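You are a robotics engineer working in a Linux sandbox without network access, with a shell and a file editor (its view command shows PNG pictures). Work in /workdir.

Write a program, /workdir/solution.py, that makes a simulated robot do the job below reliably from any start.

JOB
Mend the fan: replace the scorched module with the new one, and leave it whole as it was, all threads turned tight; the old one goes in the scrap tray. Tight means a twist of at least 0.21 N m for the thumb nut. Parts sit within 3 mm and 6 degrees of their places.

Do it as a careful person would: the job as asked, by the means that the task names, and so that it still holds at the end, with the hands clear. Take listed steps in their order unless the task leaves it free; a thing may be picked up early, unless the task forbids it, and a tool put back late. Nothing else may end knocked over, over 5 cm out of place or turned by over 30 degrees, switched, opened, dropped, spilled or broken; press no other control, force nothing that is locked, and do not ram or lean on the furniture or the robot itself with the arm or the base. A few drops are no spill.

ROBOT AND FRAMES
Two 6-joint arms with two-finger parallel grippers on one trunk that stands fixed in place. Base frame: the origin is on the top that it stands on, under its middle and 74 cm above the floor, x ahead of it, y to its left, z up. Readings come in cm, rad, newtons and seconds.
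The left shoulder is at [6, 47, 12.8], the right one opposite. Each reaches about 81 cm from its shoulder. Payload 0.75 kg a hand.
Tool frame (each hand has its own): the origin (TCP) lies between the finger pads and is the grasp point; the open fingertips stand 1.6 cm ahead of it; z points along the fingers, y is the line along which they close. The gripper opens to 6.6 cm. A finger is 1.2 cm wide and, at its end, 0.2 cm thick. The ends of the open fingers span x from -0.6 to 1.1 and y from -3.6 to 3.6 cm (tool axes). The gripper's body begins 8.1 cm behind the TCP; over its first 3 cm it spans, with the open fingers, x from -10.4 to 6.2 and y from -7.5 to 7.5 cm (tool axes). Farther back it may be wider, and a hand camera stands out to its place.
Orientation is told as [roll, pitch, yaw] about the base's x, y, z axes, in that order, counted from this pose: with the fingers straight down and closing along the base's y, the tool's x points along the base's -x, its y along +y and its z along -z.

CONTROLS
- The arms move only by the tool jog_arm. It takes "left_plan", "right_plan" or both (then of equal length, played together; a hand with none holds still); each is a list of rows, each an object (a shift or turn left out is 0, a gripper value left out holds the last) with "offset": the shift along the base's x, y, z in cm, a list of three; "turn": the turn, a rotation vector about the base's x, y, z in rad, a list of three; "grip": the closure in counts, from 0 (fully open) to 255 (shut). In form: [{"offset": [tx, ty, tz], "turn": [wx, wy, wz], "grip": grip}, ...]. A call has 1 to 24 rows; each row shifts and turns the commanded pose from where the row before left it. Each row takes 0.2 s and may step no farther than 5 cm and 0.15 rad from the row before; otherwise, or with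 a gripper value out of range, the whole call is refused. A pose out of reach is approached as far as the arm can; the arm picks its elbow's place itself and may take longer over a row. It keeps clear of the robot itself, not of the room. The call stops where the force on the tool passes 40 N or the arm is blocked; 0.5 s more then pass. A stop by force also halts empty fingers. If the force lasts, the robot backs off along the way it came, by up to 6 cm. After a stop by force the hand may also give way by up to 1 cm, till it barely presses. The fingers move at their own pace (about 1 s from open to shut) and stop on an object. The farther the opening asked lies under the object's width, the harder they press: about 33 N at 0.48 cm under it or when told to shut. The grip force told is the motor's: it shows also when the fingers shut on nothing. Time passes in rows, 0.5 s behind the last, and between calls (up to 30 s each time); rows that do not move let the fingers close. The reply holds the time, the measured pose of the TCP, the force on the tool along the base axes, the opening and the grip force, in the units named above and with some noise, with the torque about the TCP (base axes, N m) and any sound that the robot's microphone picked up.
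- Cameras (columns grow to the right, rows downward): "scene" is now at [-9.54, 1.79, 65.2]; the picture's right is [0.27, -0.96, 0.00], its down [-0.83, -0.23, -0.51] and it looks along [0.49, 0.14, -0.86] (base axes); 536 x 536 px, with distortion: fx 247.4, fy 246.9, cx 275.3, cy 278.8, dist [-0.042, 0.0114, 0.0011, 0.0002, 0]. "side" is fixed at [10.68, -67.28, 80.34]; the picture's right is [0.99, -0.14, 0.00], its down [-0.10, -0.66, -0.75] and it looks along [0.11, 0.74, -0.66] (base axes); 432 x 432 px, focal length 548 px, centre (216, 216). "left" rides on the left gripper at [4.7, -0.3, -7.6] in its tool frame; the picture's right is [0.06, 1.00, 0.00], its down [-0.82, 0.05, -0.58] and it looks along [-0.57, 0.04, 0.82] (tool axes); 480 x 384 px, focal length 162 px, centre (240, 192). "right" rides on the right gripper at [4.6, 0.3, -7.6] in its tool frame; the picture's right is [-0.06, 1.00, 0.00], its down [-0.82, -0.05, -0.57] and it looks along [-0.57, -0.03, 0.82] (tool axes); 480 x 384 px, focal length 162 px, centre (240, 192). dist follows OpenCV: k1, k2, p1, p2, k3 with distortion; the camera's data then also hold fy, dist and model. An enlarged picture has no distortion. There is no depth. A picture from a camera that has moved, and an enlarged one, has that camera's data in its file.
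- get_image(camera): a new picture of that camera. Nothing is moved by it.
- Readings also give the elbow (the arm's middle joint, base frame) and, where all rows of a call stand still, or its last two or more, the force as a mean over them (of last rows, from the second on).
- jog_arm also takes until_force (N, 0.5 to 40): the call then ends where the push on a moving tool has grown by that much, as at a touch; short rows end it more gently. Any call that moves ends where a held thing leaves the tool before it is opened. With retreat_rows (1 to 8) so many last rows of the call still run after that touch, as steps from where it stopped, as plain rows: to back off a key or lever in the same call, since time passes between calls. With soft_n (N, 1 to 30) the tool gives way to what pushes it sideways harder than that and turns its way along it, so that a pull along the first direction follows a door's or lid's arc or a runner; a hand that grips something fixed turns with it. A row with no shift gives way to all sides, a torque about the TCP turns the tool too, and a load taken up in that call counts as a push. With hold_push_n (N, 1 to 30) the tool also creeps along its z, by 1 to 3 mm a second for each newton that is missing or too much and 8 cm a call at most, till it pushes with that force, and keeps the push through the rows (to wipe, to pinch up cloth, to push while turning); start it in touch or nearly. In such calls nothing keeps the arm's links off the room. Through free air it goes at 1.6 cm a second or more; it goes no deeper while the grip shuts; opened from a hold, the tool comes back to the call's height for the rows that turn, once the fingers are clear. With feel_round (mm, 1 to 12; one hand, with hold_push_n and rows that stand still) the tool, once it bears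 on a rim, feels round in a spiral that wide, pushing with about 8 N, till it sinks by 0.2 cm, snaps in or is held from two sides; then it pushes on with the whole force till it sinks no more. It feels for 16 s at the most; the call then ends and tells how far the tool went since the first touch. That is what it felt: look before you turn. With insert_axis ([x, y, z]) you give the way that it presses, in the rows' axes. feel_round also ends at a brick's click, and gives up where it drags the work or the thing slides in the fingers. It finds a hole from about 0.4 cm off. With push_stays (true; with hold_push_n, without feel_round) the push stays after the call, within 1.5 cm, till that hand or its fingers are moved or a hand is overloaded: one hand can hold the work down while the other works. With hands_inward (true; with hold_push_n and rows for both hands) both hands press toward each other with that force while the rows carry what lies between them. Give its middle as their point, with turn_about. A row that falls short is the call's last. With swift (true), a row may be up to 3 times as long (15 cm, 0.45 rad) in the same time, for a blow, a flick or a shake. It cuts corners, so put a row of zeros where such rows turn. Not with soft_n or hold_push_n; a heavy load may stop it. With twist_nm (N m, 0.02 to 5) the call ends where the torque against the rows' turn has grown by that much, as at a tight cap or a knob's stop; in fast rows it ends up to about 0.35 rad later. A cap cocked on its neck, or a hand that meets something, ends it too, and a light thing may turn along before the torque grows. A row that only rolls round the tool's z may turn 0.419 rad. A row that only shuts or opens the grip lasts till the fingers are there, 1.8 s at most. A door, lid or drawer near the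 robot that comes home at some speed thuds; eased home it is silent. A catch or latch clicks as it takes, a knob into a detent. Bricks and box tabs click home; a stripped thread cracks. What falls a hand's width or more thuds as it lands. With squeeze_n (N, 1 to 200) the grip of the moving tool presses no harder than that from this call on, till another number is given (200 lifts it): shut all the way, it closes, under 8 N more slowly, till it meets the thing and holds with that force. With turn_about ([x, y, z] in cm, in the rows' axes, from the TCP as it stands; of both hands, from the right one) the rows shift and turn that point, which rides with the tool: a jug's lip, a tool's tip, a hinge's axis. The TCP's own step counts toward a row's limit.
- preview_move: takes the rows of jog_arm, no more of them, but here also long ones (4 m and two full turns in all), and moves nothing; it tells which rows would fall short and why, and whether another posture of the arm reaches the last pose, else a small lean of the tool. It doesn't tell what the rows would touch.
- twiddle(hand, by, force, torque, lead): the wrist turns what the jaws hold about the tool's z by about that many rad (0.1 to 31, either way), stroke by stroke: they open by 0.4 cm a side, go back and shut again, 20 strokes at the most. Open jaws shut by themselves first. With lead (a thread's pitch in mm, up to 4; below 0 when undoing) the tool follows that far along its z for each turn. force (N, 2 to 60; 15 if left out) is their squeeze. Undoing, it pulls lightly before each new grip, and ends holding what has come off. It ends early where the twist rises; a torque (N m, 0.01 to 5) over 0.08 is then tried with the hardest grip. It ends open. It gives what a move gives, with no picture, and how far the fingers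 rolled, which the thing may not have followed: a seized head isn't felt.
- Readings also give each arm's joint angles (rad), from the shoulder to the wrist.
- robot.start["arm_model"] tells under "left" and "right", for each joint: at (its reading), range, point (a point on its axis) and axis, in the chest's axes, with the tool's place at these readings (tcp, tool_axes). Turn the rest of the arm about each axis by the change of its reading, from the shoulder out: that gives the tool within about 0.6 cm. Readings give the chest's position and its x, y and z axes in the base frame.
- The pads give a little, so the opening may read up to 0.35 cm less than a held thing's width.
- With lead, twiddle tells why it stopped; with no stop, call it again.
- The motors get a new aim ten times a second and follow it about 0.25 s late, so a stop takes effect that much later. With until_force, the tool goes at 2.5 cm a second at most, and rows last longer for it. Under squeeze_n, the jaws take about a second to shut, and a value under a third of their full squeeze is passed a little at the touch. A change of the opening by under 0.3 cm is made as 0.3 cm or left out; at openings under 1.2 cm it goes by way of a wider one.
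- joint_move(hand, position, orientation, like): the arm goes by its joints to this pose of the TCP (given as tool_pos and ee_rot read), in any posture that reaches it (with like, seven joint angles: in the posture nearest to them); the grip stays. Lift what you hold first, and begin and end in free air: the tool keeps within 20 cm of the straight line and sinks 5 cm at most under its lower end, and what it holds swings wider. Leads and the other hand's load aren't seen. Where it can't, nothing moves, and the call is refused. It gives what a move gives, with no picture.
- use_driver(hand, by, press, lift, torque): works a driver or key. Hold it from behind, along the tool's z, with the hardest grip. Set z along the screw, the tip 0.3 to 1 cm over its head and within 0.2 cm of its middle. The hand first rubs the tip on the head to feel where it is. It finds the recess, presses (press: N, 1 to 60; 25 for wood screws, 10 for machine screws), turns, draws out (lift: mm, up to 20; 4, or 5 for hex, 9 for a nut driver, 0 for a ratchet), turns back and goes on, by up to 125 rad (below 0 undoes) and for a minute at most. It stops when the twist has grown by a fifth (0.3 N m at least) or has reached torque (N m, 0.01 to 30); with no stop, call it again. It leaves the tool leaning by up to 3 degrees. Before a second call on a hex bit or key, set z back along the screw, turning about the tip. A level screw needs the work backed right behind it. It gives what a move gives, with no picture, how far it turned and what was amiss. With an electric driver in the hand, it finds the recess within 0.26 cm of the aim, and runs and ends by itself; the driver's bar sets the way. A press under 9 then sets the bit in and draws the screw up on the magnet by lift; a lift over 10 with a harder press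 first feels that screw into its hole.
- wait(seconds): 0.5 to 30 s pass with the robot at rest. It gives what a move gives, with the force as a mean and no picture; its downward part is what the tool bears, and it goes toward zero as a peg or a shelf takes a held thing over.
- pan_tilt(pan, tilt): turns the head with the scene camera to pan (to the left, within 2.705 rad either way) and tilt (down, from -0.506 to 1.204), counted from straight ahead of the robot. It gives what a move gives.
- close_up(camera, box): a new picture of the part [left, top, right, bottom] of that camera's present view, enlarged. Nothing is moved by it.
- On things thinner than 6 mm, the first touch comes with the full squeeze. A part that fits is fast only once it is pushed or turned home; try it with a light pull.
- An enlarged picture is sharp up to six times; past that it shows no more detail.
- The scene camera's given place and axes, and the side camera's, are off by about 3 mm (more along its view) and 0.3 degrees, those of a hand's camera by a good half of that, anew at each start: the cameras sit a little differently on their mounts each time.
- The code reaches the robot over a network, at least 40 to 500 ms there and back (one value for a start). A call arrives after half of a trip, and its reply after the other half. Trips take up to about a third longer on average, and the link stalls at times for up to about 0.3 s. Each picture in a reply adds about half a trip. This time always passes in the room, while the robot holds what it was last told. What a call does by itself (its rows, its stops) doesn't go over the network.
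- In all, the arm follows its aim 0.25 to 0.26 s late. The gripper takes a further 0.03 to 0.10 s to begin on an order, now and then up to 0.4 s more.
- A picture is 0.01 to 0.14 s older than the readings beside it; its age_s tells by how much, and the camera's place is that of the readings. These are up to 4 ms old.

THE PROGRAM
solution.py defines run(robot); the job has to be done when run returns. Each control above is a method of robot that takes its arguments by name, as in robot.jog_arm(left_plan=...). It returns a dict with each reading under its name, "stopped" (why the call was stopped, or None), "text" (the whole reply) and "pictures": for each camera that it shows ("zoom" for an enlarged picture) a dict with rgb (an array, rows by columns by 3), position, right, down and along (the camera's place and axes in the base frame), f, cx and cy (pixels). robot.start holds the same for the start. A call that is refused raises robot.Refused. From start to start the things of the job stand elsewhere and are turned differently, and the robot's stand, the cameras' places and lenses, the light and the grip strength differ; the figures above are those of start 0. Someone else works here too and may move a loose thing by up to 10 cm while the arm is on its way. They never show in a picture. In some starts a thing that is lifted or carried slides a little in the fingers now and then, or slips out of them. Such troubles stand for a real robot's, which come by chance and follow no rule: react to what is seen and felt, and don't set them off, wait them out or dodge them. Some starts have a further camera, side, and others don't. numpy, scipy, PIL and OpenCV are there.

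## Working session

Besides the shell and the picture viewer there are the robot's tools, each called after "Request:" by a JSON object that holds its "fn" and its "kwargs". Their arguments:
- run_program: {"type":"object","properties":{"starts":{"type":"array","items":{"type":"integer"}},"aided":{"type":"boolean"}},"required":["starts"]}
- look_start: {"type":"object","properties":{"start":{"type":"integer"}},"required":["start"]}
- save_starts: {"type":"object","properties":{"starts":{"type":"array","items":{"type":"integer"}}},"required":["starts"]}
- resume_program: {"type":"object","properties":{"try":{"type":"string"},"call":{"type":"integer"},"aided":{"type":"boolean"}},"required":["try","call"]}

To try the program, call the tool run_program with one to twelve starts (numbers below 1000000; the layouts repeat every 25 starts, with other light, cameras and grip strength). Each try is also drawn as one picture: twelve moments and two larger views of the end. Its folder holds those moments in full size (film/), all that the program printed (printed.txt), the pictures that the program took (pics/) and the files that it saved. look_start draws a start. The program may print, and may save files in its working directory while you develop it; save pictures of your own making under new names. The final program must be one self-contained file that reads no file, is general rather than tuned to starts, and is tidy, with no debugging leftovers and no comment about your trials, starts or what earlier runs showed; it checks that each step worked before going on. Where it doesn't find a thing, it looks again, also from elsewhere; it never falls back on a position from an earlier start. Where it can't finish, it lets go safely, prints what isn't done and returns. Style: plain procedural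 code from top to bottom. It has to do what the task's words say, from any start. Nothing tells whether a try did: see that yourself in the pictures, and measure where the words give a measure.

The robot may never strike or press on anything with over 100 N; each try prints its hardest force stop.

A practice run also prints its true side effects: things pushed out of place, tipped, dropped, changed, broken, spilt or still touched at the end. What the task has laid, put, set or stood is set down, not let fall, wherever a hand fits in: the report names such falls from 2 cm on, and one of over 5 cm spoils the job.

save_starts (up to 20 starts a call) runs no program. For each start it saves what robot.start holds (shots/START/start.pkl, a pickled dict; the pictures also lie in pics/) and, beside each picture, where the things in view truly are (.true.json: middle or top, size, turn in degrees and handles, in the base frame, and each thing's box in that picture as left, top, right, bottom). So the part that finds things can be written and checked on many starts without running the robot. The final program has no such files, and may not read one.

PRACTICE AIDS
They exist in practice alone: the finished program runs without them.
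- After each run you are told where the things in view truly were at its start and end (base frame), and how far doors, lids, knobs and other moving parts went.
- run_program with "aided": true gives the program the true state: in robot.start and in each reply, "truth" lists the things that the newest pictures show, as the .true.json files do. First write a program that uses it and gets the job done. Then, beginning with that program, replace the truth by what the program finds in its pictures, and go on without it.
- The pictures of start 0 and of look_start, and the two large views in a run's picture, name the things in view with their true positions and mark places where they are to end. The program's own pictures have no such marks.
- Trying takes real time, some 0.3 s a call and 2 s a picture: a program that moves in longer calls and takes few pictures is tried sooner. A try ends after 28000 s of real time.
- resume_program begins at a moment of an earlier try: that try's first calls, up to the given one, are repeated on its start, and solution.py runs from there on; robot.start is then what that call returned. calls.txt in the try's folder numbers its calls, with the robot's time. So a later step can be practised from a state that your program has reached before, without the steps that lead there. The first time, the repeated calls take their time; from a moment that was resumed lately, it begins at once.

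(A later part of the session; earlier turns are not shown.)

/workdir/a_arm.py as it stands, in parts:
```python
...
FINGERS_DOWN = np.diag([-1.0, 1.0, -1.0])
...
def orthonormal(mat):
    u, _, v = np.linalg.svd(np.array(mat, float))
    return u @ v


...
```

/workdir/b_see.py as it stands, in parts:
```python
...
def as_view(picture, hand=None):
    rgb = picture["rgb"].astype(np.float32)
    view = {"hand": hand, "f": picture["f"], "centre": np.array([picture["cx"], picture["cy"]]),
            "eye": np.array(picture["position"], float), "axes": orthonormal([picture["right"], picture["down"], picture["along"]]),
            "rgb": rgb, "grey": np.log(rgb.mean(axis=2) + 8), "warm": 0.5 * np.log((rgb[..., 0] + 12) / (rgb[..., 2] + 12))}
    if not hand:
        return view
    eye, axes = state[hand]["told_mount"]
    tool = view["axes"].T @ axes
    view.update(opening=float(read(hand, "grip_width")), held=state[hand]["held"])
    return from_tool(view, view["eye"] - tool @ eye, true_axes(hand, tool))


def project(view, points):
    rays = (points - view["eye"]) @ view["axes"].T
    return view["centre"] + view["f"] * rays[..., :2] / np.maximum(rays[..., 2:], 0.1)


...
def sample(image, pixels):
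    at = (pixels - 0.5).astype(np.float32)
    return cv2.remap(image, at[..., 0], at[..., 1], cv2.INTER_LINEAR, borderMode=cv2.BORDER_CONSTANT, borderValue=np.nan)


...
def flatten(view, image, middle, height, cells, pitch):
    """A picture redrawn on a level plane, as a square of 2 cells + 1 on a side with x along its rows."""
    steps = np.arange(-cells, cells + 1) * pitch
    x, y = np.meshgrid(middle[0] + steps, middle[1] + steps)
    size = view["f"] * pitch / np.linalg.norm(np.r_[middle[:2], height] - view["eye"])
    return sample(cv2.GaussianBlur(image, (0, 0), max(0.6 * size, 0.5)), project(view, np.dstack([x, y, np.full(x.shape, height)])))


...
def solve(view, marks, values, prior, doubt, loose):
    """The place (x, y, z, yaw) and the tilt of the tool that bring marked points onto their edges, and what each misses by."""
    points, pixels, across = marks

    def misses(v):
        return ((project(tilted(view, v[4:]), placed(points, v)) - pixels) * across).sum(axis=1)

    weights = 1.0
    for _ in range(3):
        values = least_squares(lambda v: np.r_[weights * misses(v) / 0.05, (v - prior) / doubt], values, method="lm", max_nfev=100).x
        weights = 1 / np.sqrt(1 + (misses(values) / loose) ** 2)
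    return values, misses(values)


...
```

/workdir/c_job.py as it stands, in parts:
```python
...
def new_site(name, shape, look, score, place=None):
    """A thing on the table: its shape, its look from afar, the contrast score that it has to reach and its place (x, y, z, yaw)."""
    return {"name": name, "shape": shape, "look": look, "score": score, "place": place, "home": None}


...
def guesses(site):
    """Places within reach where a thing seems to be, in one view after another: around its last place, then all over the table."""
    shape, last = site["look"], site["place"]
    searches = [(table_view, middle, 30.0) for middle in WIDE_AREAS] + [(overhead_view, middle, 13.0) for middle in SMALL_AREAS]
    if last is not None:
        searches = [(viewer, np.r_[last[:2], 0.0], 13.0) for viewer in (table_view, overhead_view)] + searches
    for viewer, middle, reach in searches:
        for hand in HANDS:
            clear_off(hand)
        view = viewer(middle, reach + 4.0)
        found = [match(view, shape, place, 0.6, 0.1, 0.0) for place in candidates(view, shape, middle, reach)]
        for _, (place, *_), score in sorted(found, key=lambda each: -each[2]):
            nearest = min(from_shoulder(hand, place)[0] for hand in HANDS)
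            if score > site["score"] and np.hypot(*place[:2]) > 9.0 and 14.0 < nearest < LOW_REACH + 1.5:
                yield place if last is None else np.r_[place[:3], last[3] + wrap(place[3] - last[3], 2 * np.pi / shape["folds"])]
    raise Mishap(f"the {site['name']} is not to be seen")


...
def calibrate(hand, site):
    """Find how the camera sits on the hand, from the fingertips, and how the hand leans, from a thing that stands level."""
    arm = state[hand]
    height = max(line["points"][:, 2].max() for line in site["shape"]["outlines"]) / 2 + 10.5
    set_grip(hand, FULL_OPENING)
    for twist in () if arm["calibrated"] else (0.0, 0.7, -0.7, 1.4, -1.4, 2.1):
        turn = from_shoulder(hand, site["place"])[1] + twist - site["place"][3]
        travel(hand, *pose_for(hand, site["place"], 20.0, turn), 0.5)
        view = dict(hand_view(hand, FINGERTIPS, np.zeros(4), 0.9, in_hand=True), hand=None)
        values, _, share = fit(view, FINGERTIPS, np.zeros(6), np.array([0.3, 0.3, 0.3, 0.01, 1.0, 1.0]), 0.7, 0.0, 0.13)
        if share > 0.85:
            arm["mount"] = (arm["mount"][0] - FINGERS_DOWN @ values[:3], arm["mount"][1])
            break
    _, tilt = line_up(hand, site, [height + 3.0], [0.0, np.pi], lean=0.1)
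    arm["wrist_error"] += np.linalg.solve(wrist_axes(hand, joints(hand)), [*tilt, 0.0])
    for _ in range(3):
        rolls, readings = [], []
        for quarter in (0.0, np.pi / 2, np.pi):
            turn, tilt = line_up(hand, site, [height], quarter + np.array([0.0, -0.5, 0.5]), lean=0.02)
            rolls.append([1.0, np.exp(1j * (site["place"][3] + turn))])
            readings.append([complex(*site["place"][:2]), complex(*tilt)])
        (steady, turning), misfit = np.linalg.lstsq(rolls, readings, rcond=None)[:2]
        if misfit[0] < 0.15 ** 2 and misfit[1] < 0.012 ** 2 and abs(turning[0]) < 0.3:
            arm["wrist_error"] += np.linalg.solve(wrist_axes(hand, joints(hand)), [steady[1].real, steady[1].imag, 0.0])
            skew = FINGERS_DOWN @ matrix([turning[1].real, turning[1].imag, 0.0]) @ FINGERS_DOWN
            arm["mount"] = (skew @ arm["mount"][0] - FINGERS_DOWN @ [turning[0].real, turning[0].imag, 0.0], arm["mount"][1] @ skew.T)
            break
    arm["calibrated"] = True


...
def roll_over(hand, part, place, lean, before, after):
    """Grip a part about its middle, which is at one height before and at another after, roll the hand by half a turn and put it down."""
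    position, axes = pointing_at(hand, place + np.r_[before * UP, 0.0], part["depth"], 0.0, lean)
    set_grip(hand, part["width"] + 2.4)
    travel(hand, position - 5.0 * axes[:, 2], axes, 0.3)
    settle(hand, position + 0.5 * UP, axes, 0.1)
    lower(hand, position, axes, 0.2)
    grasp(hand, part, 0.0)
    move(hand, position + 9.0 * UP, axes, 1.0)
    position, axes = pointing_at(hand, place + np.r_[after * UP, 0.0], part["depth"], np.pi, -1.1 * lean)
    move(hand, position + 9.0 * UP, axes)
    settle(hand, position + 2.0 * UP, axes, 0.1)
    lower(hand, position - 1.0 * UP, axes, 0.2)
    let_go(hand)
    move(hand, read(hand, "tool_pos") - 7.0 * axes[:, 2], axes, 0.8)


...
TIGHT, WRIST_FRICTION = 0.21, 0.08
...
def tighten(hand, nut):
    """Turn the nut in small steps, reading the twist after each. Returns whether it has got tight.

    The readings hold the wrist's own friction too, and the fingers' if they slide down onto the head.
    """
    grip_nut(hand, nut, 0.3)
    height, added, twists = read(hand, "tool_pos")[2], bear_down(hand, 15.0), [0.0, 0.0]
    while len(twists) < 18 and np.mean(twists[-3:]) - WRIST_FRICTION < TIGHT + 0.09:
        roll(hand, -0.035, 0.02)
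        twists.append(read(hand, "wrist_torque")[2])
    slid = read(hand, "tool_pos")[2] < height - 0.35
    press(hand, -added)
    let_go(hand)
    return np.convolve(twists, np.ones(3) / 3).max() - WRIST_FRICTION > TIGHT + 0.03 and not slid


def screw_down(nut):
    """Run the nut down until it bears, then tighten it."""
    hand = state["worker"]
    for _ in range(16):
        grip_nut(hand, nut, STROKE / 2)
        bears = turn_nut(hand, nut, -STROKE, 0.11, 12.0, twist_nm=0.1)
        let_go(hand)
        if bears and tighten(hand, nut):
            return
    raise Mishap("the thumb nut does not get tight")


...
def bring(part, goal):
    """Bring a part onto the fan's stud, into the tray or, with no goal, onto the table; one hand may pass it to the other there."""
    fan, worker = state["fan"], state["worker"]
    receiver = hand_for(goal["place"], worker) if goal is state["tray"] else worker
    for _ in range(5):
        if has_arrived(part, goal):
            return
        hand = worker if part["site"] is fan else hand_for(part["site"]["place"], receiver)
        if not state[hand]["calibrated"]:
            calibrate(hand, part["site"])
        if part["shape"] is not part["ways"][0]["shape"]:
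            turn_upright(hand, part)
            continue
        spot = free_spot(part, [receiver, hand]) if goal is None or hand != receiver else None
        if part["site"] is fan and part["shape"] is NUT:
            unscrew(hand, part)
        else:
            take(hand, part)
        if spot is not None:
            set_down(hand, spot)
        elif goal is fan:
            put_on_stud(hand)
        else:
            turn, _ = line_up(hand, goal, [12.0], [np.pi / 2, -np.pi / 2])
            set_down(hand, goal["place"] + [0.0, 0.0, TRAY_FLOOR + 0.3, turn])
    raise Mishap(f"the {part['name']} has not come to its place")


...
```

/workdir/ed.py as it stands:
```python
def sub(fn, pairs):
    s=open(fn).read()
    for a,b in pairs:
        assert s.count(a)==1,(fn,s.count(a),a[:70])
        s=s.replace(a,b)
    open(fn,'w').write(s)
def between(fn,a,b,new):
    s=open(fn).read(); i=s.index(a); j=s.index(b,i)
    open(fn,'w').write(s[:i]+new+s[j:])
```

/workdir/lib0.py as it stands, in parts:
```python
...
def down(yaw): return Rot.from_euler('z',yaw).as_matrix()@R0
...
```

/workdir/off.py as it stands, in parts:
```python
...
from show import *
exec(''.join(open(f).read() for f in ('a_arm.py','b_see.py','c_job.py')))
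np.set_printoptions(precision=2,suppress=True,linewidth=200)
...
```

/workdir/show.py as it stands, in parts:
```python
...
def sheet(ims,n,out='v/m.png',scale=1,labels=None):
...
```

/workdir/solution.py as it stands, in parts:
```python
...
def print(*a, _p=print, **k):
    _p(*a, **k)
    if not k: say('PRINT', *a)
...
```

```bash
cd /workdir && python - <<'EOF'
from ed import *
sub('b_see.py',[
('''    view = {"hand": hand, "f": picture["f"], "centre": np.array([picture["cx"], picture["cy"]]),
            "eye": np.array(picture["position"], float), "axes": orthonormal([picture["right"], picture["down"], picture["along"]]),
            "rgb": rgb, "grey"''','''    view = {"hand": hand, "f": picture["f"], "centre": np.array([picture["cx"], picture["cy"]]),
            "eye": np.array(picture["position"], float),
            "axes": orthonormal([picture["right"], picture["down"], picture["along"]]),
            "rgb": rgb, "grey"'''),
('''    return sample(cv2.GaussianBlur(image, (0, 0), max(0.6 * size, 0.5)), project(view, np.dstack([x, y, np.full(x.shape, height)])))''',
'''    pixels = project(view, np.dstack([x, y, np.full(x.shape, height)]))
    return sample(cv2.GaussianBlur(image, (0, 0), max(0.6 * size, 0.5)), pixels)'''),
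('''        values = least_squares(lambda v: np.r_[weights * misses(v) / 0.05, (v - prior) / doubt], values, method="lm", max_nfev=100).x''',
'''        values = least_squares(lambda v: np.r_[weights * misses(v) / 0.05, (v - prior) / doubt],
                               values, method="lm", max_nfev=100).x''')])
sub('c_job.py',[
('"""A thing on the table: its shape, its look from afar, the contrast score that it has to reach and its place (x, y, z, yaw)."""',
 '"""A thing on the table: its shape, its look from afar, the contrast score that it has to reach and its place."""'),
('"""Places within reach where a thing seems to be, in one view after another: around its last place, then all over the table."""',
 '"""Places within reach where a thing seems to be, view after view: around its last place, then all over the table."""'),
('''            arm["mount"] = (skew @ arm["mount"][0] - FINGERS_DOWN @ [turning[0].real, turning[0].imag, 0.0], arm["mount"][1] @ skew.T)''',
 '''            eye, axes = arm["mount"]
            arm["mount"] = (skew @ eye - FINGERS_DOWN @ [turning[0].real, turning[0].imag, 0.0], axes @ skew.T)'''),
('"""Grip a part about its middle, which is at one height before and at another after, roll the hand by half a turn and put it down."""',
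 '"""Grip a part about its middle, roll the hand by half a turn and put it down. Before and after are its middle\'s heights."""'),
('"""Bring a part onto the fan\'s stud, into the tray or, with no goal, onto the table; one hand may pass it to the other there."""',
 '"""Bring a part onto the stud, into the tray or, with no goal, onto the table; one hand may pass it to the other there."""'),
('reading the twist after each. Returns whether it has got tight.','reading the twist after each. Returns the twist that the nut has taken.'),
('''    return np.convolve(twists, np.ones(3) / 3).max() - WRIST_FRICTION > TIGHT + 0.03 and not slid''',
 '''    return 0.0 if slid else np.convolve(twists, np.ones(3) / 3).max() - WRIST_FRICTION'''),
('''        if bears and tighten(hand, nut):
            return
''','''        twist = tighten(hand, nut) if bears else 0.0
        if twist > TIGHT + 0.03:
            print(f"The thumb nut is tightened with {twist:.2f} N m")
            return
''')])
EOF
cat a_arm.py b_see.py c_job.py > solution.py && python -c "import solution" && awk 'length>130' solution.py | wc -l && grep -n "truth\|open(\|pickle" solution.py; mkdir -p old/v25 && cp a_arm.py b_see.py c_job.py old/v25/; wc -l solution.py
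```

```text
0
1313 solution.py
```

Request:
{"fn": "run_program", "kwargs": {"starts": [100,101,102,103,104,105,106,107,108,109,110,111]}}

```text
start 100: the program ran to its end; ended at 904 s after 763 calls; force stops 0; side effects: none; picture: runs/044_start100/film.png
truly, at the start (base frame, cm): stove fan foot middle [30.6, 17.6, 6.1], turned -104.0 degrees; new module middle [13.4, 6.2, 1.7], turned -118.0 degrees; stove fan head middle [28.9, 18.0, 9.0], turned -104.0 degrees; thumb nut middle [30.6, 17.6, 12.0], turned -104.0 degrees; scrap top [13.3, 28.8, 0.4], turned -146.0 degrees; left curio cabinet left door middle [50.7, -62.7, 26.0], turned to 0.0 degrees (shut 0.0, open 100.0); scrap tray middle [13.3, 28.8, 1.1], turned -146.0 degrees; green swivel arm middle [49.1, 42.1, 1.2], turned -45.0 degrees; model car middle [55.5, -52.7, 9.0], turned 120.0 degrees; blue swivel arm middle [55.5, 48.4, 1.2], turned -45.0 degrees; stove fan leaflet middle [36.7, -8.6, 13.3], turned -134.0 degrees; tower knob middle [48.7, 61.0, 1.2], turned -135.0 degrees; module rest middle [13.4, 6.2, 0.7], turned -118.0 degrees
truly, at the end (base frame, cm): stove fan foot middle [29.8, 18.0, 6.1], turned -110.0 degrees; new module middle [29.8, 17.9, 6.5], turned -109.0 degrees; stove fan head middle [28.2, 18.5, 9.0], turned -109.0 degrees; thumb nut middle [29.8, 18.0, 12.0], turned 40.0 degrees; scorched module middle [13.9, 28.6, 0.7], turned -54.0 degrees; scrap top [13.3, 28.9, 0.4], turned -146.0 degrees; left curio cabinet left door middle [50.7, -62.7, 26.0], turned to 0.0 degrees (shut 0.0, open 100.0); scrap tray middle [13.3, 28.9, 1.1], turned -146.0 degrees; green swivel arm middle [49.1, 42.1, 1.2], turned -45.0 degrees; model car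 middle [55.5, -52.7, 9.0], turned 120.0 degrees; blue swivel arm middle [55.5, 48.4, 1.2], turned -45.0 degrees; stove fan leaflet middle [36.7, -8.6, 13.3], turned -134.0 degrees; tower knob middle [48.7, 61.0, 1.2], turned -135.0 degrees
truly, parts that move: left curio cabinet left door turns from 0 (shut) to 100 (open) degrees: 0 at the start, 0 to 0 on the way, 0 at the end
Trouble: stopped in row 1 (left hand): the held thing left the tool; the commanded pose is now the measured one
The thumb nut is tightened with 0.34 N m

start 101: the program ran to its end; ended at 1045 s after 693 calls; force stops 0; side effects: none; picture: runs/044_start101/film.png
truly, at the start (base frame, cm): stove fan foot middle [16.2, 19.7, 6.1], turned -87.0 degrees; new module middle [7.0, 5.5, 1.7], turned -121.0 degrees; stove fan head middle [14.5, 19.6, 9.0], turned -87.0 degrees; thumb nut middle [16.2, 19.7, 12.0], turned -87.0 degrees; scrap top [26.2, 32.9, 0.4], turned -125.0 degrees; left curio cabinet left door middle [50.7, -62.7, 26.0], turned to 0.0 degrees (shut 0.0, open 100.0); green swivel arm middle [49.1, 42.1, 1.2], turned -45.0 degrees; scrap tray middle [26.2, 32.9, 1.1], turned -125.0 degrees; tower knob middle [48.7, 61.0, 1.2], turned -135.0 degrees; blue swivel arm middle [55.5, 48.4, 1.2], turned -45.0 degrees; dog biscuit middle [53.7, 65.1, 0.8], turned -135.0 degrees
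truly, at the end (base frame, cm): stove fan foot middle [15.8, 20.9, 6.1], turned -90.0 degrees; new module middle [15.8, 20.9, 6.5], turned 90.0 degrees; stove fan head middle [14.0, 20.9, 9.0], turned -90.0 degrees; thumb nut middle [15.8, 20.9, 12.0], turned 25.0 degrees; scorched module middle [26.7, 32.7, 0.7], turned -36.0 degrees; scrap top [26.2, 32.9, 0.4], turned -125.0 degrees; left curio cabinet left door middle [50.7, -62.7, 26.0], turned to 0.0 degrees (shut 0.0, open 100.0); scrap tray middle [26.2, 32.9, 1.1], turned -125.0 degrees; green swivel arm middle [49.1, 42.1, 1.2], turned -45.0 degrees; blue swivel arm middle [55.5, 48.4, 1.2], turned -45.0 degrees; tower knob middle [48.7, 61.0, 1.2], turned -135.0 degrees
truly, parts that move: left curio cabinet left door turns from 0 (shut) to 100 (open) degrees: 0 at the start, 0 to 0 on the way, 0 at the end
The thumb nut is tightened with 0.31 N m

start 102: the program ran to its end; ended at 956 s after 843 calls; force stops 0; side effects: none; picture: runs/044_start102/film.png
truly, at the start (base frame, cm): stove fan foot middle [22.1, 18.0, 6.1], turned 157.0 degrees; new module middle [10.0, 7.8, 1.7], turned -150.0 degrees; stove fan head middle [22.8, 19.6, 9.0], turned 157.0 degrees; thumb nut middle [22.1, 18.0, 12.0], turned 157.0 degrees; scorched module middle [22.1, 18.0, 6.5], turned 157.0 degrees; scrap top [28.2, 35.2, 0.4], turned -108.0 degrees; scrap tray middle [28.2, 35.2, 1.1], turned -108.0 degrees; left curio cabinet left door middle [50.7, -62.7, 26.0], turned to 0.0 degrees (shut 0.0, open 100.0); green swivel arm middle [49.1, 42.1, 1.2], turned -45.0 degrees; tower knob middle [48.7, 61.0, 1.2], turned -135.0 degrees; blue swivel arm middle [55.5, 48.4, 1.2],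 turned -45.0 degrees; dog biscuit middle [53.7, 65.1, 0.8], turned -135.0 degrees
truly, at the end (base frame, cm): stove fan foot middle [22.2, 18.6, 6.1], turned 155.0 degrees; new module middle [22.3, 18.7, 6.5], turned -116.0 degrees; stove fan head middle [23.0, 20.2, 9.0], turned 155.0 degrees; thumb nut middle [22.2, 18.6, 12.0], turned -32.0 degrees; scorched module middle [28.4, 35.3, 0.7], turned 163.0 degrees; scrap top [28.3, 35.5, 0.4], turned -107.0 degrees; left curio cabinet left door middle [50.7, -62.7, 26.0], turned to 0.0 degrees (shut 0.0, open 100.0); scrap tray middle [28.3, 35.5, 1.1], turned -107.0 degrees; green swivel arm middle [49.1, 42.1, 1.2], turned -45.0 degrees; blue swivel arm middle [55.5, 48.4, 1.2], turned -45.0 degrees; tower knob middle [48.7, 61.0, 1.2], turned -135.0 degrees
truly, parts that move: left curio cabinet left door turns from 0 (shut) to 100 (open) degrees: 0 at the start, 0 to 0 on the way, 0 at the end
The thumb nut is tightened with 0.31 N m

start 103: the program ran to its end; ended at 1067 s after 715 calls; force stops 0; side effects: none; picture: runs/044_start103/film.png
truly, at the start (base frame, cm): stove fan foot middle [10.1, 20.5, 6.1], turned -145.0 degrees; new module middle [5.9, 7.3, 1.7], turned -119.0 degrees; stove fan head middle [9.1, 21.9, 9.0], turned -145.0 degrees; thumb nut middle [10.1, 20.5, 12.0], turned -145.0 degrees; scrap top [23.2, 34.3, 0.4], turned -117.0 degrees; left curio cabinet left door middle [50.7, -62.7, 26.0], turned to 0.0 degrees (shut 0.0, open 100.0); scrap tray middle [23.2, 34.3, 1.1], turned -117.0 degrees; green swivel arm middle [49.1, 42.1, 1.2], turned -45.0 degrees; tower knob middle [48.7, 61.0, 1.2], turned -135.0 degrees; blue swivel arm middle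 [55.5, 48.4, 1.2], turned -45.0 degrees
truly, at the end (base frame, cm): stove fan foot middle [9.4, 21.8, 6.1], turned -146.0 degrees; new module middle [9.3, 21.9, 6.5], turned 33.0 degrees; stove fan head middle [8.4, 23.3, 9.0], turned -147.0 degrees; thumb nut middle [9.4, 21.8, 12.0], turned 22.0 degrees; scorched module middle [23.3, 34.1, 0.7], turned -27.0 degrees; scrap top [23.3, 34.2, 0.4], turned -117.0 degrees; left curio cabinet left door middle [50.7, -62.7, 26.0], turned to 0.0 degrees (shut 0.0, open 100.0); scrap tray middle [23.3, 34.2, 1.1], turned -117.0 degrees; green swivel arm middle [49.1, 42.1, 1.2], turned -45.0 degrees; blue swivel arm middle [55.5, 48.4, 1.2], turned -45.0 degrees; tower knob middle [48.7, 61.0, 1.2], turned -135.0 degrees
truly, parts that move: left curio cabinet left door turns from 0 (shut) to 100 (open) degrees: 0 at the start, 0 to 0 on the way, 0 at the end
The thumb nut is tightened with 0.33 N m

start 104: the program ran to its end; ended at 1390 s after 722 calls; force stops 0; side effects: none; picture: runs/044_start104/film.png
truly, at the start (base frame, cm): stove fan foot middle [32.8, 0.0, 6.1], turned -140.0 degrees; new module middle [32.2, -13.6, 1.7], turned -92.0 degrees; stove fan head middle [31.7, 1.3, 9.0], turned -140.0 degrees; thumb nut middle [32.8, 0.0, 12.0], turned -140.0 degrees; scorched module middle [32.8, 0.0, 6.5], turned -140.0 degrees; scrap top [28.5, 23.5, 0.4], turned -83.0 degrees; module rest middle [32.2, -13.6, 0.7], turned -92.0 degrees; scrap tray middle [28.5, 23.5, 1.1], turned -83.0 degrees; stove fan leaflet middle [60.5, 13.9, 13.3], turned -92.0 degrees; green swivel arm middle [35.0, 44.5, 1.2], turned 0.0 degrees
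truly, at the end (base frame, cm): stove fan foot middle [30.5, -3.3, 6.1], turned -137.0 degrees; new module middle [32.2, -13.6, 1.7], turned -92.0 degrees; stove fan head middle [29.3, -2.0, 9.0], turned -136.0 degrees; thumb nut middle [29.9, -2.0, 12.3], turned 149.0 degrees; scorched module middle [30.5, -3.3, 6.5], turned -136.0 degrees; scrap top [28.5, 23.5, 0.4], turned -83.0 degrees; green swivel arm middle [35.0, 44.5, 1.2], turned 0.0 degrees; blue swivel arm middle [35.0, 53.5, 1.2], turned 0.0 degrees; scrap tray middle [28.5, 23.5, 1.1], turned -83.0 degrees; tower knob middle [21.3, 57.6, 1.2], turned -90.0 degrees; dog biscuit middle [21.9, 64.0, 0.8], turned -90.0 degrees; module rest middle [32.2, -13.6, 0.7], turned -92.0 degrees
Trouble: stopped in row 1 (right hand): the held thing left the tool; the commanded pose is now the measured one
Trouble: the right arm cannot reach [38.4 -1.3 18.5]
Trouble: the right arm cannot reach [38.4 -1.2 18.5]
Trouble: the right arm cannot reach [38.4 -1.3 18.5]
Trouble: the right arm cannot reach [38.4 -1.2 18.5]
Trouble: the right arm cannot reach [38.4 -1.3 18.5]
Trouble: the right arm cannot reach [38.2 -1.9 18.5]
Trouble: the right arm cannot reach [38.2 -1.9 18.5]
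Not done: take the thumb nut off; take the head off; put the scorched module in the tray; put the new module on; put the head back; put the thumb nut back; tighten the thumb nut; check the mended fan

start 105: the program ran to its end; ended at 1067 s after 784 calls; force stops 0; side effects: none; picture: runs/044_start105/film.png
truly, at the start (base frame, cm): stove fan foot middle [18.0, 7.6, 6.1], turned -136.0 degrees; new module middle [5.6, 8.8, 1.7], turned -150.0 degrees; stove fan head middle [16.8, 8.9, 9.0], turned -136.0 degrees; thumb nut middle [18.0, 7.6, 12.0], turned -136.0 degrees; scrap top [11.7, 27.8, 0.4], turned -163.0 degrees; green swivel arm middle [42.1, 35.0, 1.2], turned -45.0 degrees; left curio cabinet left door middle [43.6, -69.8, 26.0], turned to 0.0 degrees (shut 0.0, open 100.0); scrap tray middle [11.7, 27.8, 1.1], turned -163.0 degrees; tower knob middle [41.6, 54.0, 1.2], turned -135.0 degrees; blue swivel arm middle [48.4, 41.4, 1.2], turned -45.0 degrees; dog biscuit middle [46.6, 58.1, 0.8], turned -135.0 degrees
truly, at the end (base frame, cm): stove fan foot middle [18.1, 8.4, 6.1], turned -140.0 degrees; new module middle [18.1, 8.4, 6.5], turned 41.0 degrees; stove fan head middle [17.0, 9.8, 9.0], turned -139.0 degrees; thumb nut middle [18.1, 8.4, 12.0], turned 18.0 degrees; scorched module middle [11.8, 27.7, 0.7], turned -73.0 degrees; scrap top [11.7, 27.8, 0.4], turned -163.0 degrees; left curio cabinet left door middle [43.6, -69.8, 26.0], turned to 0.0 degrees (shut 0.0, open 100.0); green swivel arm middle [42.1, 35.0, 1.2], turned -45.0 degrees; tower knob middle [41.6, 54.0, 1.2], turned -135.0 degrees; blue swivel arm middle [48.4, 41.4, 1.2], turned -45.0 degrees; scrap tray middle [11.7, 27.8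, 1.1], turned -163.0 degrees; dog biscuit middle [46.6, 58.1, 0.8], turned -135.0 degrees
truly, parts that move: left curio cabinet left door turns from 0 (shut) to 100 (open) degrees: 0 at the start, 0 to 0 on the way, 0 at the end
The thumb nut is tightened with 0.31 N m

start 106: the program ran to its end; ended at 1024 s after 748 calls; force stops 0; side effects: none; picture: runs/044_start106/film.png
truly, at the start (base frame, cm): stove fan foot middle [28.4, 11.3, 6.1], turned -118.0 degrees; new module middle [14.3, 11.0, 1.7], turned -147.0 degrees; stove fan head middle [26.9, 12.1, 9.0], turned -118.0 degrees; thumb nut middle [28.4, 11.3, 12.0], turned -118.0 degrees; scrap top [29.9, 35.4, 0.4], turned -106.0 degrees; green swivel arm middle [49.1, 42.1, 1.2], turned -45.0 degrees; scrap tray middle [29.9, 35.4, 1.1], turned -106.0 degrees; left curio cabinet left door middle [50.7, -62.7, 26.0], turned to 0.0 degrees (shut 0.0, open 100.0); blue swivel arm middle [55.5, 48.4, 1.2], turned -45.0 degrees; tower knob middle [48.7, 61.0, 1.2], turned -135.0 degrees; model car middle [55.5, -52.7, 9.0], turned 120.0 degrees; dog biscuit middle [53.7, 65.1, 0.8], turned -135.0 degrees
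truly, at the end (base frame, cm): stove fan foot middle [28.3, 11.2, 6.1], turned -120.0 degrees; new module middle [28.3, 11.2, 6.5], turned 150.0 degrees; stove fan head middle [26.7, 12.0, 9.0], turned -120.0 degrees; thumb nut middle [28.3, 11.2, 12.0], turned 47.0 degrees; scorched module middle [29.8, 35.4, 0.7], turned -16.0 degrees; scrap top [29.9, 35.5, 0.4], turned -106.0 degrees; left curio cabinet left door middle [50.7, -62.7, 26.0], turned to 0.0 degrees (shut 0.0, open 100.0); scrap tray middle [29.9, 35.5, 1.1], turned -106.0 degrees; green swivel arm middle [49.1, 42.1, 1.2], turned -45.0 degrees; model car middle [55.5, -52.7, 9.0], turned 120.0 degrees; blue swivel arm middle [55.5, 48.4, 1.2], turned -45.0 degrees; tower knob middle [48.7, 61.0, 1.2], turned -135.0 degrees; module rest middle [14.3, 11.0, 0.7], turned -147.0 degrees
truly, parts that move: left curio cabinet left door turns from 0 (shut) to 100 (open) degrees: 0 at the start, 0 to 0 on the way, 0 at the end
The thumb nut is tightened with 0.34 N m

start 107: the program ran to its end; ended at 945 s after 776 calls; force stops 0; side effects: none; picture: runs/044_start107/film.png
truly, at the start (base frame, cm): stove fan foot middle [22.8, 7.6, 6.1], turned -165.0 degrees; new module middle [9.3, 12.3, 1.7], turned -145.0 degrees; stove fan head middle [22.4, 9.3, 9.0], turned -165.0 degrees; thumb nut middle [22.8, 7.6, 12.0], turned -165.0 degrees; scorched module middle [22.8, 7.6, 6.5], turned -165.0 degrees; scrap top [26.3, 35.7, 0.4], turned -137.0 degrees; left curio cabinet left door middle [50.7, -62.7, 26.0], turned to 0.0 degrees (shut 0.0, open 100.0); scrap tray middle [26.3, 35.7, 1.1], turned -137.0 degrees; green swivel arm middle [49.1, 42.1, 1.2], turned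 -45.0 degrees; module rest middle [9.3, 12.3, 0.7], turned -145.0 degrees; stove fan leaflet middle [38.4, -4.9, 13.3], turned -134.0 degrees
truly, at the end (base frame, cm): stove fan foot middle [22.9, 8.8, 6.1], turned -169.0 degrees; new module middle [22.9, 8.8, 6.5], turned -79.0 degrees; stove fan head middle [22.6, 10.5, 9.0], turned -168.0 degrees; thumb nut middle [22.9, 8.8, 12.0], turned -56.0 degrees; scorched module middle [26.1, 35.5, 0.7], turned 133.0 degrees; scrap top [25.9, 35.4, 0.4], turned -137.0 degrees; left curio cabinet left door middle [50.7, -62.7, 26.0], turned to 0.0 degrees (shut 0.0, open 100.0); scrap tray middle [25.9, 35.4, 1.1], turned -137.0 degrees; green swivel arm middle [49.1, 42.1, 1.2], turned -45.0 degrees; blue swivel arm middle [55.5, 48.4, 1.2], turned -45.0 degrees; tower knob middle [48.7, 61.0, 1.2], turned -135.0 degrees; stove fan leaflet middle [38.4, -4.9, 13.3], turned -134.0 degrees
truly, parts that move: left curio cabinet left door turns from 0 (shut) to 100 (open) degrees: 0 at the start, 0 to 0 on the way, 0 at the end
The thumb nut is tightened with 0.30 N m

start 108: the program ran to its end; ended at 1178 s after 787 calls; force stops 0; side effects: none; picture: runs/044_start108/film.png
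truly, at the start (base frame, cm): stove fan foot middle [22.6, 15.4, 6.1], turned -132.0 degrees; new module middle [5.6, 10.9, 1.7], turned -144.0 degrees; stove fan head middle [21.3, 16.6, 9.0], turned -132.0 degrees; thumb nut middle [22.6, 15.4, 12.0], turned -132.0 degrees; scrap top [36.4, 27.6, 0.4], turned -174.0 degrees; left curio cabinet left door middle [50.7, -62.7, 26.0], turned to 0.0 degrees (shut 0.0, open 100.0); scrap tray middle [36.4, 27.6, 1.1], turned -174.0 degrees; stove fan leaflet middle [24.1, -9.0, 13.3], turned -136.0 degrees; green swivel arm middle [49.1, 42.1, 1.2], turned -45.0 degrees
truly, at the end (base frame, cm): stove fan foot middle [22.0, 15.5, 6.1], turned -145.0 degrees; new module middle [22.0, 15.6, 6.5], turned 125.0 degrees; stove fan head middle [21.1, 17.0, 9.0], turned -145.0 degrees; thumb nut middle [22.0, 15.5, 12.0], turned 17.0 degrees; scorched module middle [35.9, 27.3, 0.7], turned -84.0 degrees; scrap top [35.7, 27.6, 0.4], turned -174.0 degrees; left curio cabinet left door middle [50.7, -62.7, 26.0], turned to 0.0 degrees (shut 0.0, open 100.0); scrap tray middle [35.7, 27.6, 1.1], turned -174.0 degrees; green swivel arm middle [49.1, 42.1, 1.2], turned -45.0 degrees; stove fan leaflet middle [24.1, -9.0, 13.3], turned -136.0 degrees; blue swivel arm middle [55.5, 48.4, 1.2], turned -45.0 degrees; tower knob middle [48.7, 61.0, 1.2], turned -135.0 degrees
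truly, parts that move: left curio cabinet left door turns from 0 (shut) to 100 (open) degrees: 0 at the start, 0 to 0 on the way, 0 at the end
Trouble: stopped in row 7 (left hand): the held thing left the tool; the commanded pose is now the measured one
The thumb nut is tightened with 0.26 N m

start 109: the program ran to its end; ended at 1328 s after 960 calls; force stops 0; side effects: none; picture: runs/044_start109/film.png
truly, at the start (base frame, cm): stove fan foot middle [25.6, 9.6, 6.1], turned -148.0 degrees; new module middle [7.6, 11.1, 1.7], turned -158.0 degrees; stove fan head middle [24.7, 11.1, 9.0], turned -148.0 degrees; thumb nut middle [25.6, 9.6, 12.0], turned -148.0 degrees; scrap top [20.3, 28.9, 0.4], turned -118.0 degrees; left curio cabinet left door middle [50.7, -62.7, 26.0], turned to 0.0 degrees (shut 0.0, open 100.0); scrap tray middle [20.3, 28.9, 1.1], turned -118.0 degrees; stove fan leaflet middle [36.3, -7.8, 13.3], turned -133.0 degrees; green swivel arm middle [49.1, 42.1, 1.2], turned -45.0 degrees
truly, at the end (base frame, cm): stove fan foot middle [25.8, 9.8, 6.1], turned -152.0 degrees; new module middle [25.9, 9.7, 6.5], turned 118.0 degrees; stove fan head middle [25.1, 11.3, 9.0], turned -152.0 degrees; thumb nut middle [25.8, 9.8, 12.0], turned -16.0 degrees; scorched module middle [20.5, 28.7, 0.7], turned -29.0 degrees; scrap top [20.3, 28.9, 0.4], turned -118.0 degrees; left curio cabinet left door middle [50.7, -62.7, 26.0], turned to 0.0 degrees (shut 0.0, open 100.0); scrap tray middle [20.3, 28.9, 1.1], turned -118.0 degrees; green swivel arm middle [49.1, 42.1, 1.2], turned -45.0 degrees; blue swivel arm middle [55.5, 48.4, 1.2], turned -45.0 degrees; tower knob middle [48.7, 61.0, 1.2], turned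 -135.0 degrees; stove fan leaflet middle [36.3, -7.8, 13.3], turned -133.0 degrees
truly, parts that move: left curio cabinet left door turns from 0 (shut) to 100 (open) degrees: 0 at the start, 0 to 0 on the way, 0 at the end
Trouble: the fan head lies askew in the fingers
Trouble: the fan head lies askew in the fingers
The thumb nut is tightened with 0.32 N m

start 110: the program ran to its end; ended at 890 s after 737 calls; force stops 0; side effects: none; picture: runs/044_start110/film.png
truly, at the start (base frame, cm): stove fan foot middle [23.8, 13.4, 6.1], turned -144.0 degrees; new module middle [1.1, 11.6, 1.7], turned -144.0 degrees; stove fan head middle [22.8, 14.8, 9.0], turned -144.0 degrees; thumb nut middle [23.8, 13.4, 12.0], turned -144.0 degrees; scrap top [10.9, 23.4, 0.4], turned 71.0 degrees; green swivel arm middle [49.1, 42.1, 1.2], turned -45.0 degrees; blue swivel arm middle [55.5, 48.4, 1.2], turned -45.0 degrees; left curio cabinet left door middle [50.7, -62.7, 26.0], turned to 0.0 degrees (shut 0.0, open 100.0); tower knob middle [48.7, 61.0, 1.2], turned -135.0 degrees; dog biscuit middle [53.7, 65.1, 0.8], turned -135.0 degrees; scrap tray middle [10.9, 23.4, 1.1], turned 71.0 degrees; treat tower board middle [71.1, 63.3, 6.4], turned -135.0 degrees
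truly, at the end (base frame, cm): stove fan foot middle [23.7, 13.7, 6.1], turned -146.0 degrees; new module middle [23.7, 13.6, 6.5], turned 123.0 degrees; stove fan head middle [22.8, 15.1, 9.0], turned -147.0 degrees; thumb nut middle [23.7, 13.7, 12.0], turned -10.0 degrees; scorched module middle [10.9, 23.4, 0.7], turned -20.0 degrees; scrap top [10.9, 23.4, 0.4], turned 71.0 degrees; left curio cabinet left door middle [50.7, -62.7, 26.0], turned to 0.0 degrees (shut 0.0, open 100.0); green swivel arm middle [49.1, 42.1, 1.2], turned -45.0 degrees; scrap tray middle [10.9, 23.4, 1.1], turned 71.0 degrees; blue swivel arm middle [55.5, 48.4, 1.2], turned -45.0 degrees; tower knob middle [48.7, 61.0, 1.2], turned -135.0 degrees
truly, parts that move: left curio cabinet left door turns from 0 (shut) to 100 (open) degrees: 0 at the start, 0 to 0 on the way, 0 at the end
Trouble: stopped in row 6 (left hand): the held thing left the tool; the commanded pose is now the measured one
The thumb nut is tightened with 0.31 N m

start 111: the program ran to its end; ended at 1047 s after 800 calls; force stops 0; side effects: none; picture: runs/044_start111/film.png
truly, at the start (base frame, cm): stove fan foot middle [10.9, 28.7, 6.1], turned 174.0 degrees; new module middle [1.2, 17.2, 1.7], turned -155.0 degrees; stove fan head middle [11.1, 30.4, 9.0], turned 174.0 degrees; thumb nut middle [10.9, 28.7, 12.0], turned 174.0 degrees; scrap top [29.6, 17.4, 0.4], turned 169.0 degrees; left curio cabinet left door middle [50.7, -62.7, 26.0], turned to 0.0 degrees (shut 0.0, open 100.0); model car middle [55.5, -52.7, 9.0], turned 120.0 degrees; scrap tray middle [29.6, 17.4, 1.1], turned 169.0 degrees; green swivel arm middle [49.1, 42.1, 1.2], turned -45.0 degrees
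truly, at the end (base frame, cm): stove fan foot middle [10.7, 29.3, 6.1], turned 173.0 degrees; new module middle [10.7, 29.2, 6.5], turned -98.0 degrees; stove fan head middle [10.9, 31.0, 9.0], turned 172.0 degrees; thumb nut middle [10.7, 29.3, 12.0], turned -40.0 degrees; scorched module middle [29.7, 17.4, 0.7], turned 79.0 degrees; scrap top [29.6, 17.4, 0.4], turned 169.0 degrees; left curio cabinet left door middle [50.7, -62.7, 26.0], turned to 0.0 degrees (shut 0.0, open 100.0); green swivel arm middle [49.1, 42.1, 1.2], turned -45.0 degrees; model car middle [55.5, -52.7, 9.0], turned 120.0 degrees; scrap tray middle [29.6, 17.4, 1.1], turned 169.0 degrees; blue swivel arm middle [55.5, 48.4, 1.2], turned -45.0 degrees; tower knob middle [48.7, 61.0, 1.2], turned -135.0 degrees
truly, parts that move: left curio cabinet left door turns from 0 (shut) to 100 (open) degrees: 0 at the start, 0 to 0 on the way, 0 at the end
Trouble: stopped in row 1 (left hand): the held thing left the tool; the commanded pose is now the measured one
The thumb nut is tightened with 0.31 N m
```

```bash
cd /workdir && grep -n "" runs/044_start104/calls.txt | sed -n '150,260p' | cut -c1-150 | awk 'NR%1==0' | grep -n -i "close_up\|get_image\|pan_tilt\|stopp" | head -60; ls runs/044_start104/pics | wc -l; head -5 runs/044_start104/calls.txt
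```

```text
21:170:170 252.2 s close_up
39:188:188 273.2 s close_up
55:204:204 292.8 s close_up
73:222:222 313.7 s close_up
92:241:241 335.7 s close_up
111:260:260 358.0 s close_up
278
1 0.8 s jog_arm
2 2.6 s jog_arm
3 6.2 s jog_arm
4 7.0 s jog_arm
5 8.8 s jog_arm
```

View /workdir/runs/044_start104/film.png

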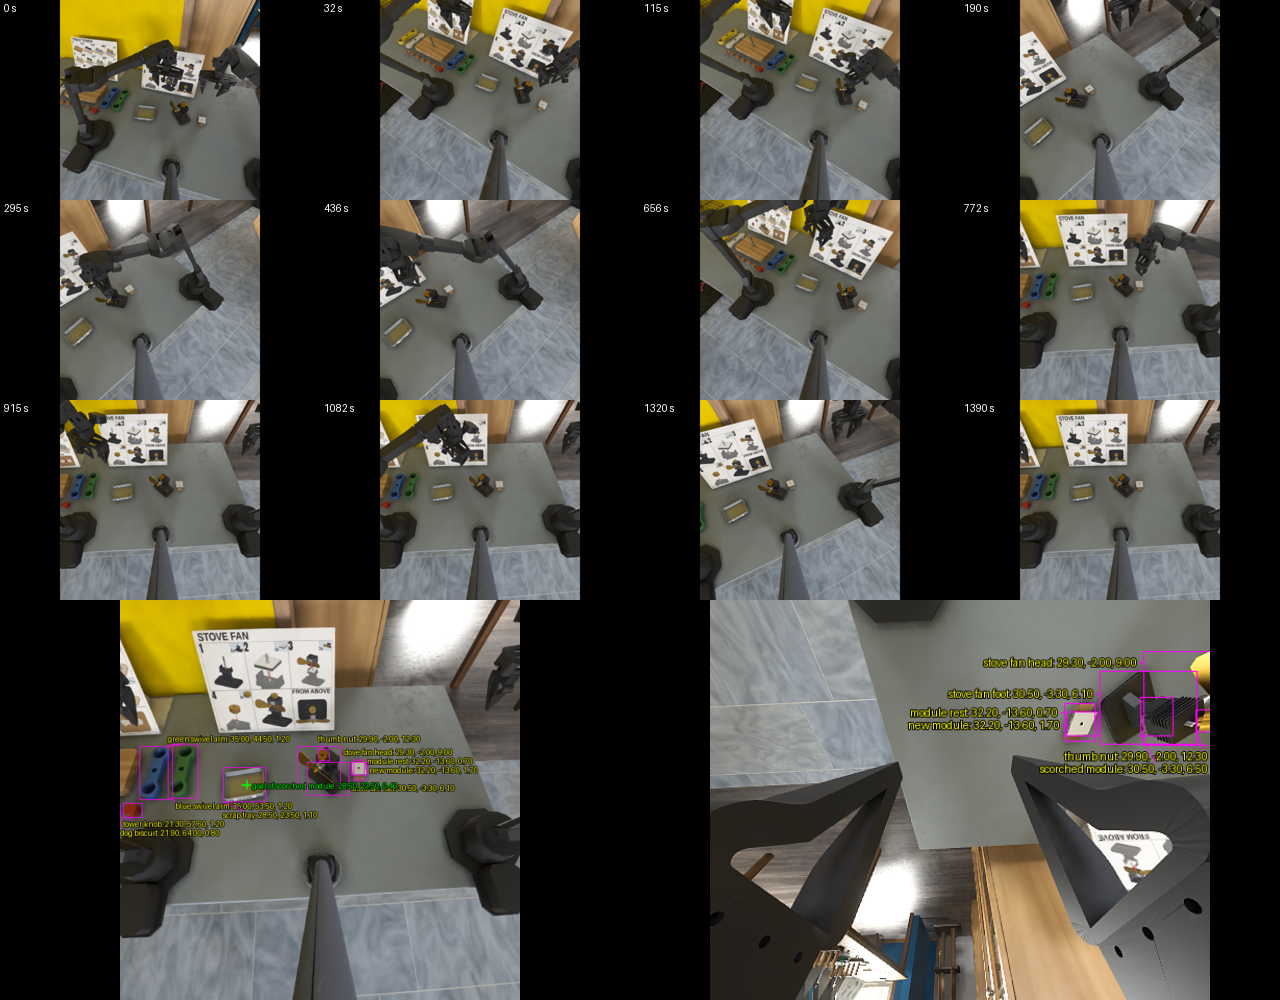

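```bash
cd /workdir && sed -n '255,330p' runs/044_start104/calls.txt | cut -c1-100 | grep -v "jog_arm$"; sed -n '255,330p' runs/044_start104/calls.txt | awk '{printf "%s:%s ", $1,$4}' ; ls runs/044_start104/pics | grep png | tr '\n' ' ' | cut -c1-900
```

```text
260 358.0 s close_up
279 380.3 s close_up
293 394.7 s close_up
301 406.6 s close_up
305 414.1 s pan_tilt
306 414.2 s get_image
307 414.3 s close_up
318 436.2 s close_up
324 452.7 s pan_tilt
325 452.8 s get_image
326 452.9 s close_up
255:jog_arm 256:jog_arm 257:jog_arm 258:jog_arm 259:jog_arm 260:close_up 261:jog_arm 262:jog_arm 263:jog_arm 264:jog_arm 265:jog_arm 266:jog_arm 267:jog_arm 268:jog_arm 269:jog_arm 270:jog_arm 271:jog_arm 272:jog_arm 273:jog_arm 274:jog_arm 275:jog_arm 276:jog_arm 277:jog_arm 278:jog_arm 279:close_up 280:jog_arm 281:jog_arm 282:jog_arm 283:jog_arm 284:jog_arm 285:jog_arm 286:jog_arm 287:jog_arm 288:jog_arm 289:jog_arm 290:jog_arm 291:jog_arm 292:jog_arm 293:close_up 294:jog_arm 295:jog_arm 296:jog_arm 297:jog_arm 298:jog_arm 299:jog_arm 300:jog_arm 301:close_up 302:jog_arm 303:jog_arm 304:jog_arm 305:pan_tilt 306:get_image 307:close_up 308:jog_arm 309:jog_arm 310:jog_arm 311:jog_arm 312:jog_arm 313:jog_arm 314:jog_arm 315:jog_arm 316:jog_arm 317:jog_arm 318:close_up 319:jog_arm 320:jog_arm 321:jog_arm 322:jog_arm 323:jog_arm 324:pan_tilt 325:get_image 326:close_up 327:jog_arm 328:jog_arm 329:jog_arm 330:jog_arm 000_left.png 000_right.png 000_scene.png 000_side.png 010_scene.png 011_zoom.png 013_scene.png 014_zoom.png 016_scene.png 017_zoom.png 019_scene.png 020_zoom.png 028_zoom.png 039_zoom.png 050_zoom.png 060_zoom.png 071_zoom.png 075_zoom.png 082_zoom.png 119_zoom.png 127_zoom.png 138_zoom.png 146_zoom.png 152_scene.png 153_zoom.png 163_zoom.png 170_zoom.png 198_zoom.png 217_zoom.png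 234_zoom.png 254_zoom.png 274_zoom.png 294_zoom.png 314_zoom.png 329_zoom.png 337_zoom.png 343_scene.png 344_zoom.png 356_zoom.png 363_scene.png 364_zoom.png 371_zoom.png 377_zoom.png 386_zoom.png 392_zoom.png 400_zoom.png 407_zoom.png 410_zoom.png 416_scene.png 417_zoom.png 422_zoom.png 425_zoom.png 438_zoom.png 446_scene.png 447_zoom.png 455_zoom.png 460_scene.png 461_zoom.png 467_zoom.png 468_zoom.png 476_zoom.png 483_zoom.png 484_zoom.png 491_zoom.png 492_zoom.png 495_zoom.png 496_zoom.png 502_scene.png 503
```

```bash
cd /workdir && python - <<'EOF'
from show import *
sheet([np.array(Image.open(f'runs/044_start104/pics/{n}_zoom.png').convert('RGB')) for n in ('314','329','337')],3,labels=['314','329','337'],scale=1)
EOF
cat exp_res.py; cat show.py | head -30
```

```text
NAMES = {'thumb nut': 'thumb nut', 'fan head': 'stove fan head', 'scorched module': 'scorched module', 'new module': 'new module'}
_persist = persist
def persist(remedy, step, *a):
    if step is not survey: raise KeyboardInterrupt
    for h in HANDS: clear_off(h)
    table_view(np.array([20., 25, 0]), 45)
    lost = []
    for part in state['parts'][:2]:
        t = TRUTH[NAMES[part['name']]]
        if t['centre'][2] < 6:
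            record(part, None); part['last'] = np.r_[np.array(t['centre'][:2]) + [3, -2], 0, 0]; lost.append(part)
    step(*a)
    def work():
        for part in lost:
            for k in range(2):
                if part['shape'] is not part['ways'][0]['shape']: turn_upright(hand_for(part['site']['place'], state['worker']), part)
    recover()
    _persist(recover, work)
    for h in HANDS: clear_off(h)
    raise KeyboardInterrupt
_run2 = _run
def _run(robot):
    try: _run2(robot)
    except KeyboardInterrupt: pass
import sys,pickle,numpy as np
from PIL import Image,ImageDraw
def sheet(ims,n,out='v/m.png',scale=1,labels=None):
    ims=[Image.fromarray(i) if isinstance(i,np.ndarray) else i for i in ims]
    ims=[i.resize((int(i.width*scale),int(i.height*scale)),Image.LANCZOS) for i in ims]
    w=max(i.width for i in ims);h=max(i.height for i in ims)
    M=Image.new('RGB',(w*n,h*((len(ims)+n-1)//n)))
    for k,i in enumerate(ims):
        if labels: ImageDraw.Draw(i).text((3,3),str(labels[k]),fill=(255,0,255))
        M.paste(i,(k%n*w,k//n*h))
    M.save(out)
def log(run): return pickle.load(open(f'runs/{run}/log.pkl','rb'))
```

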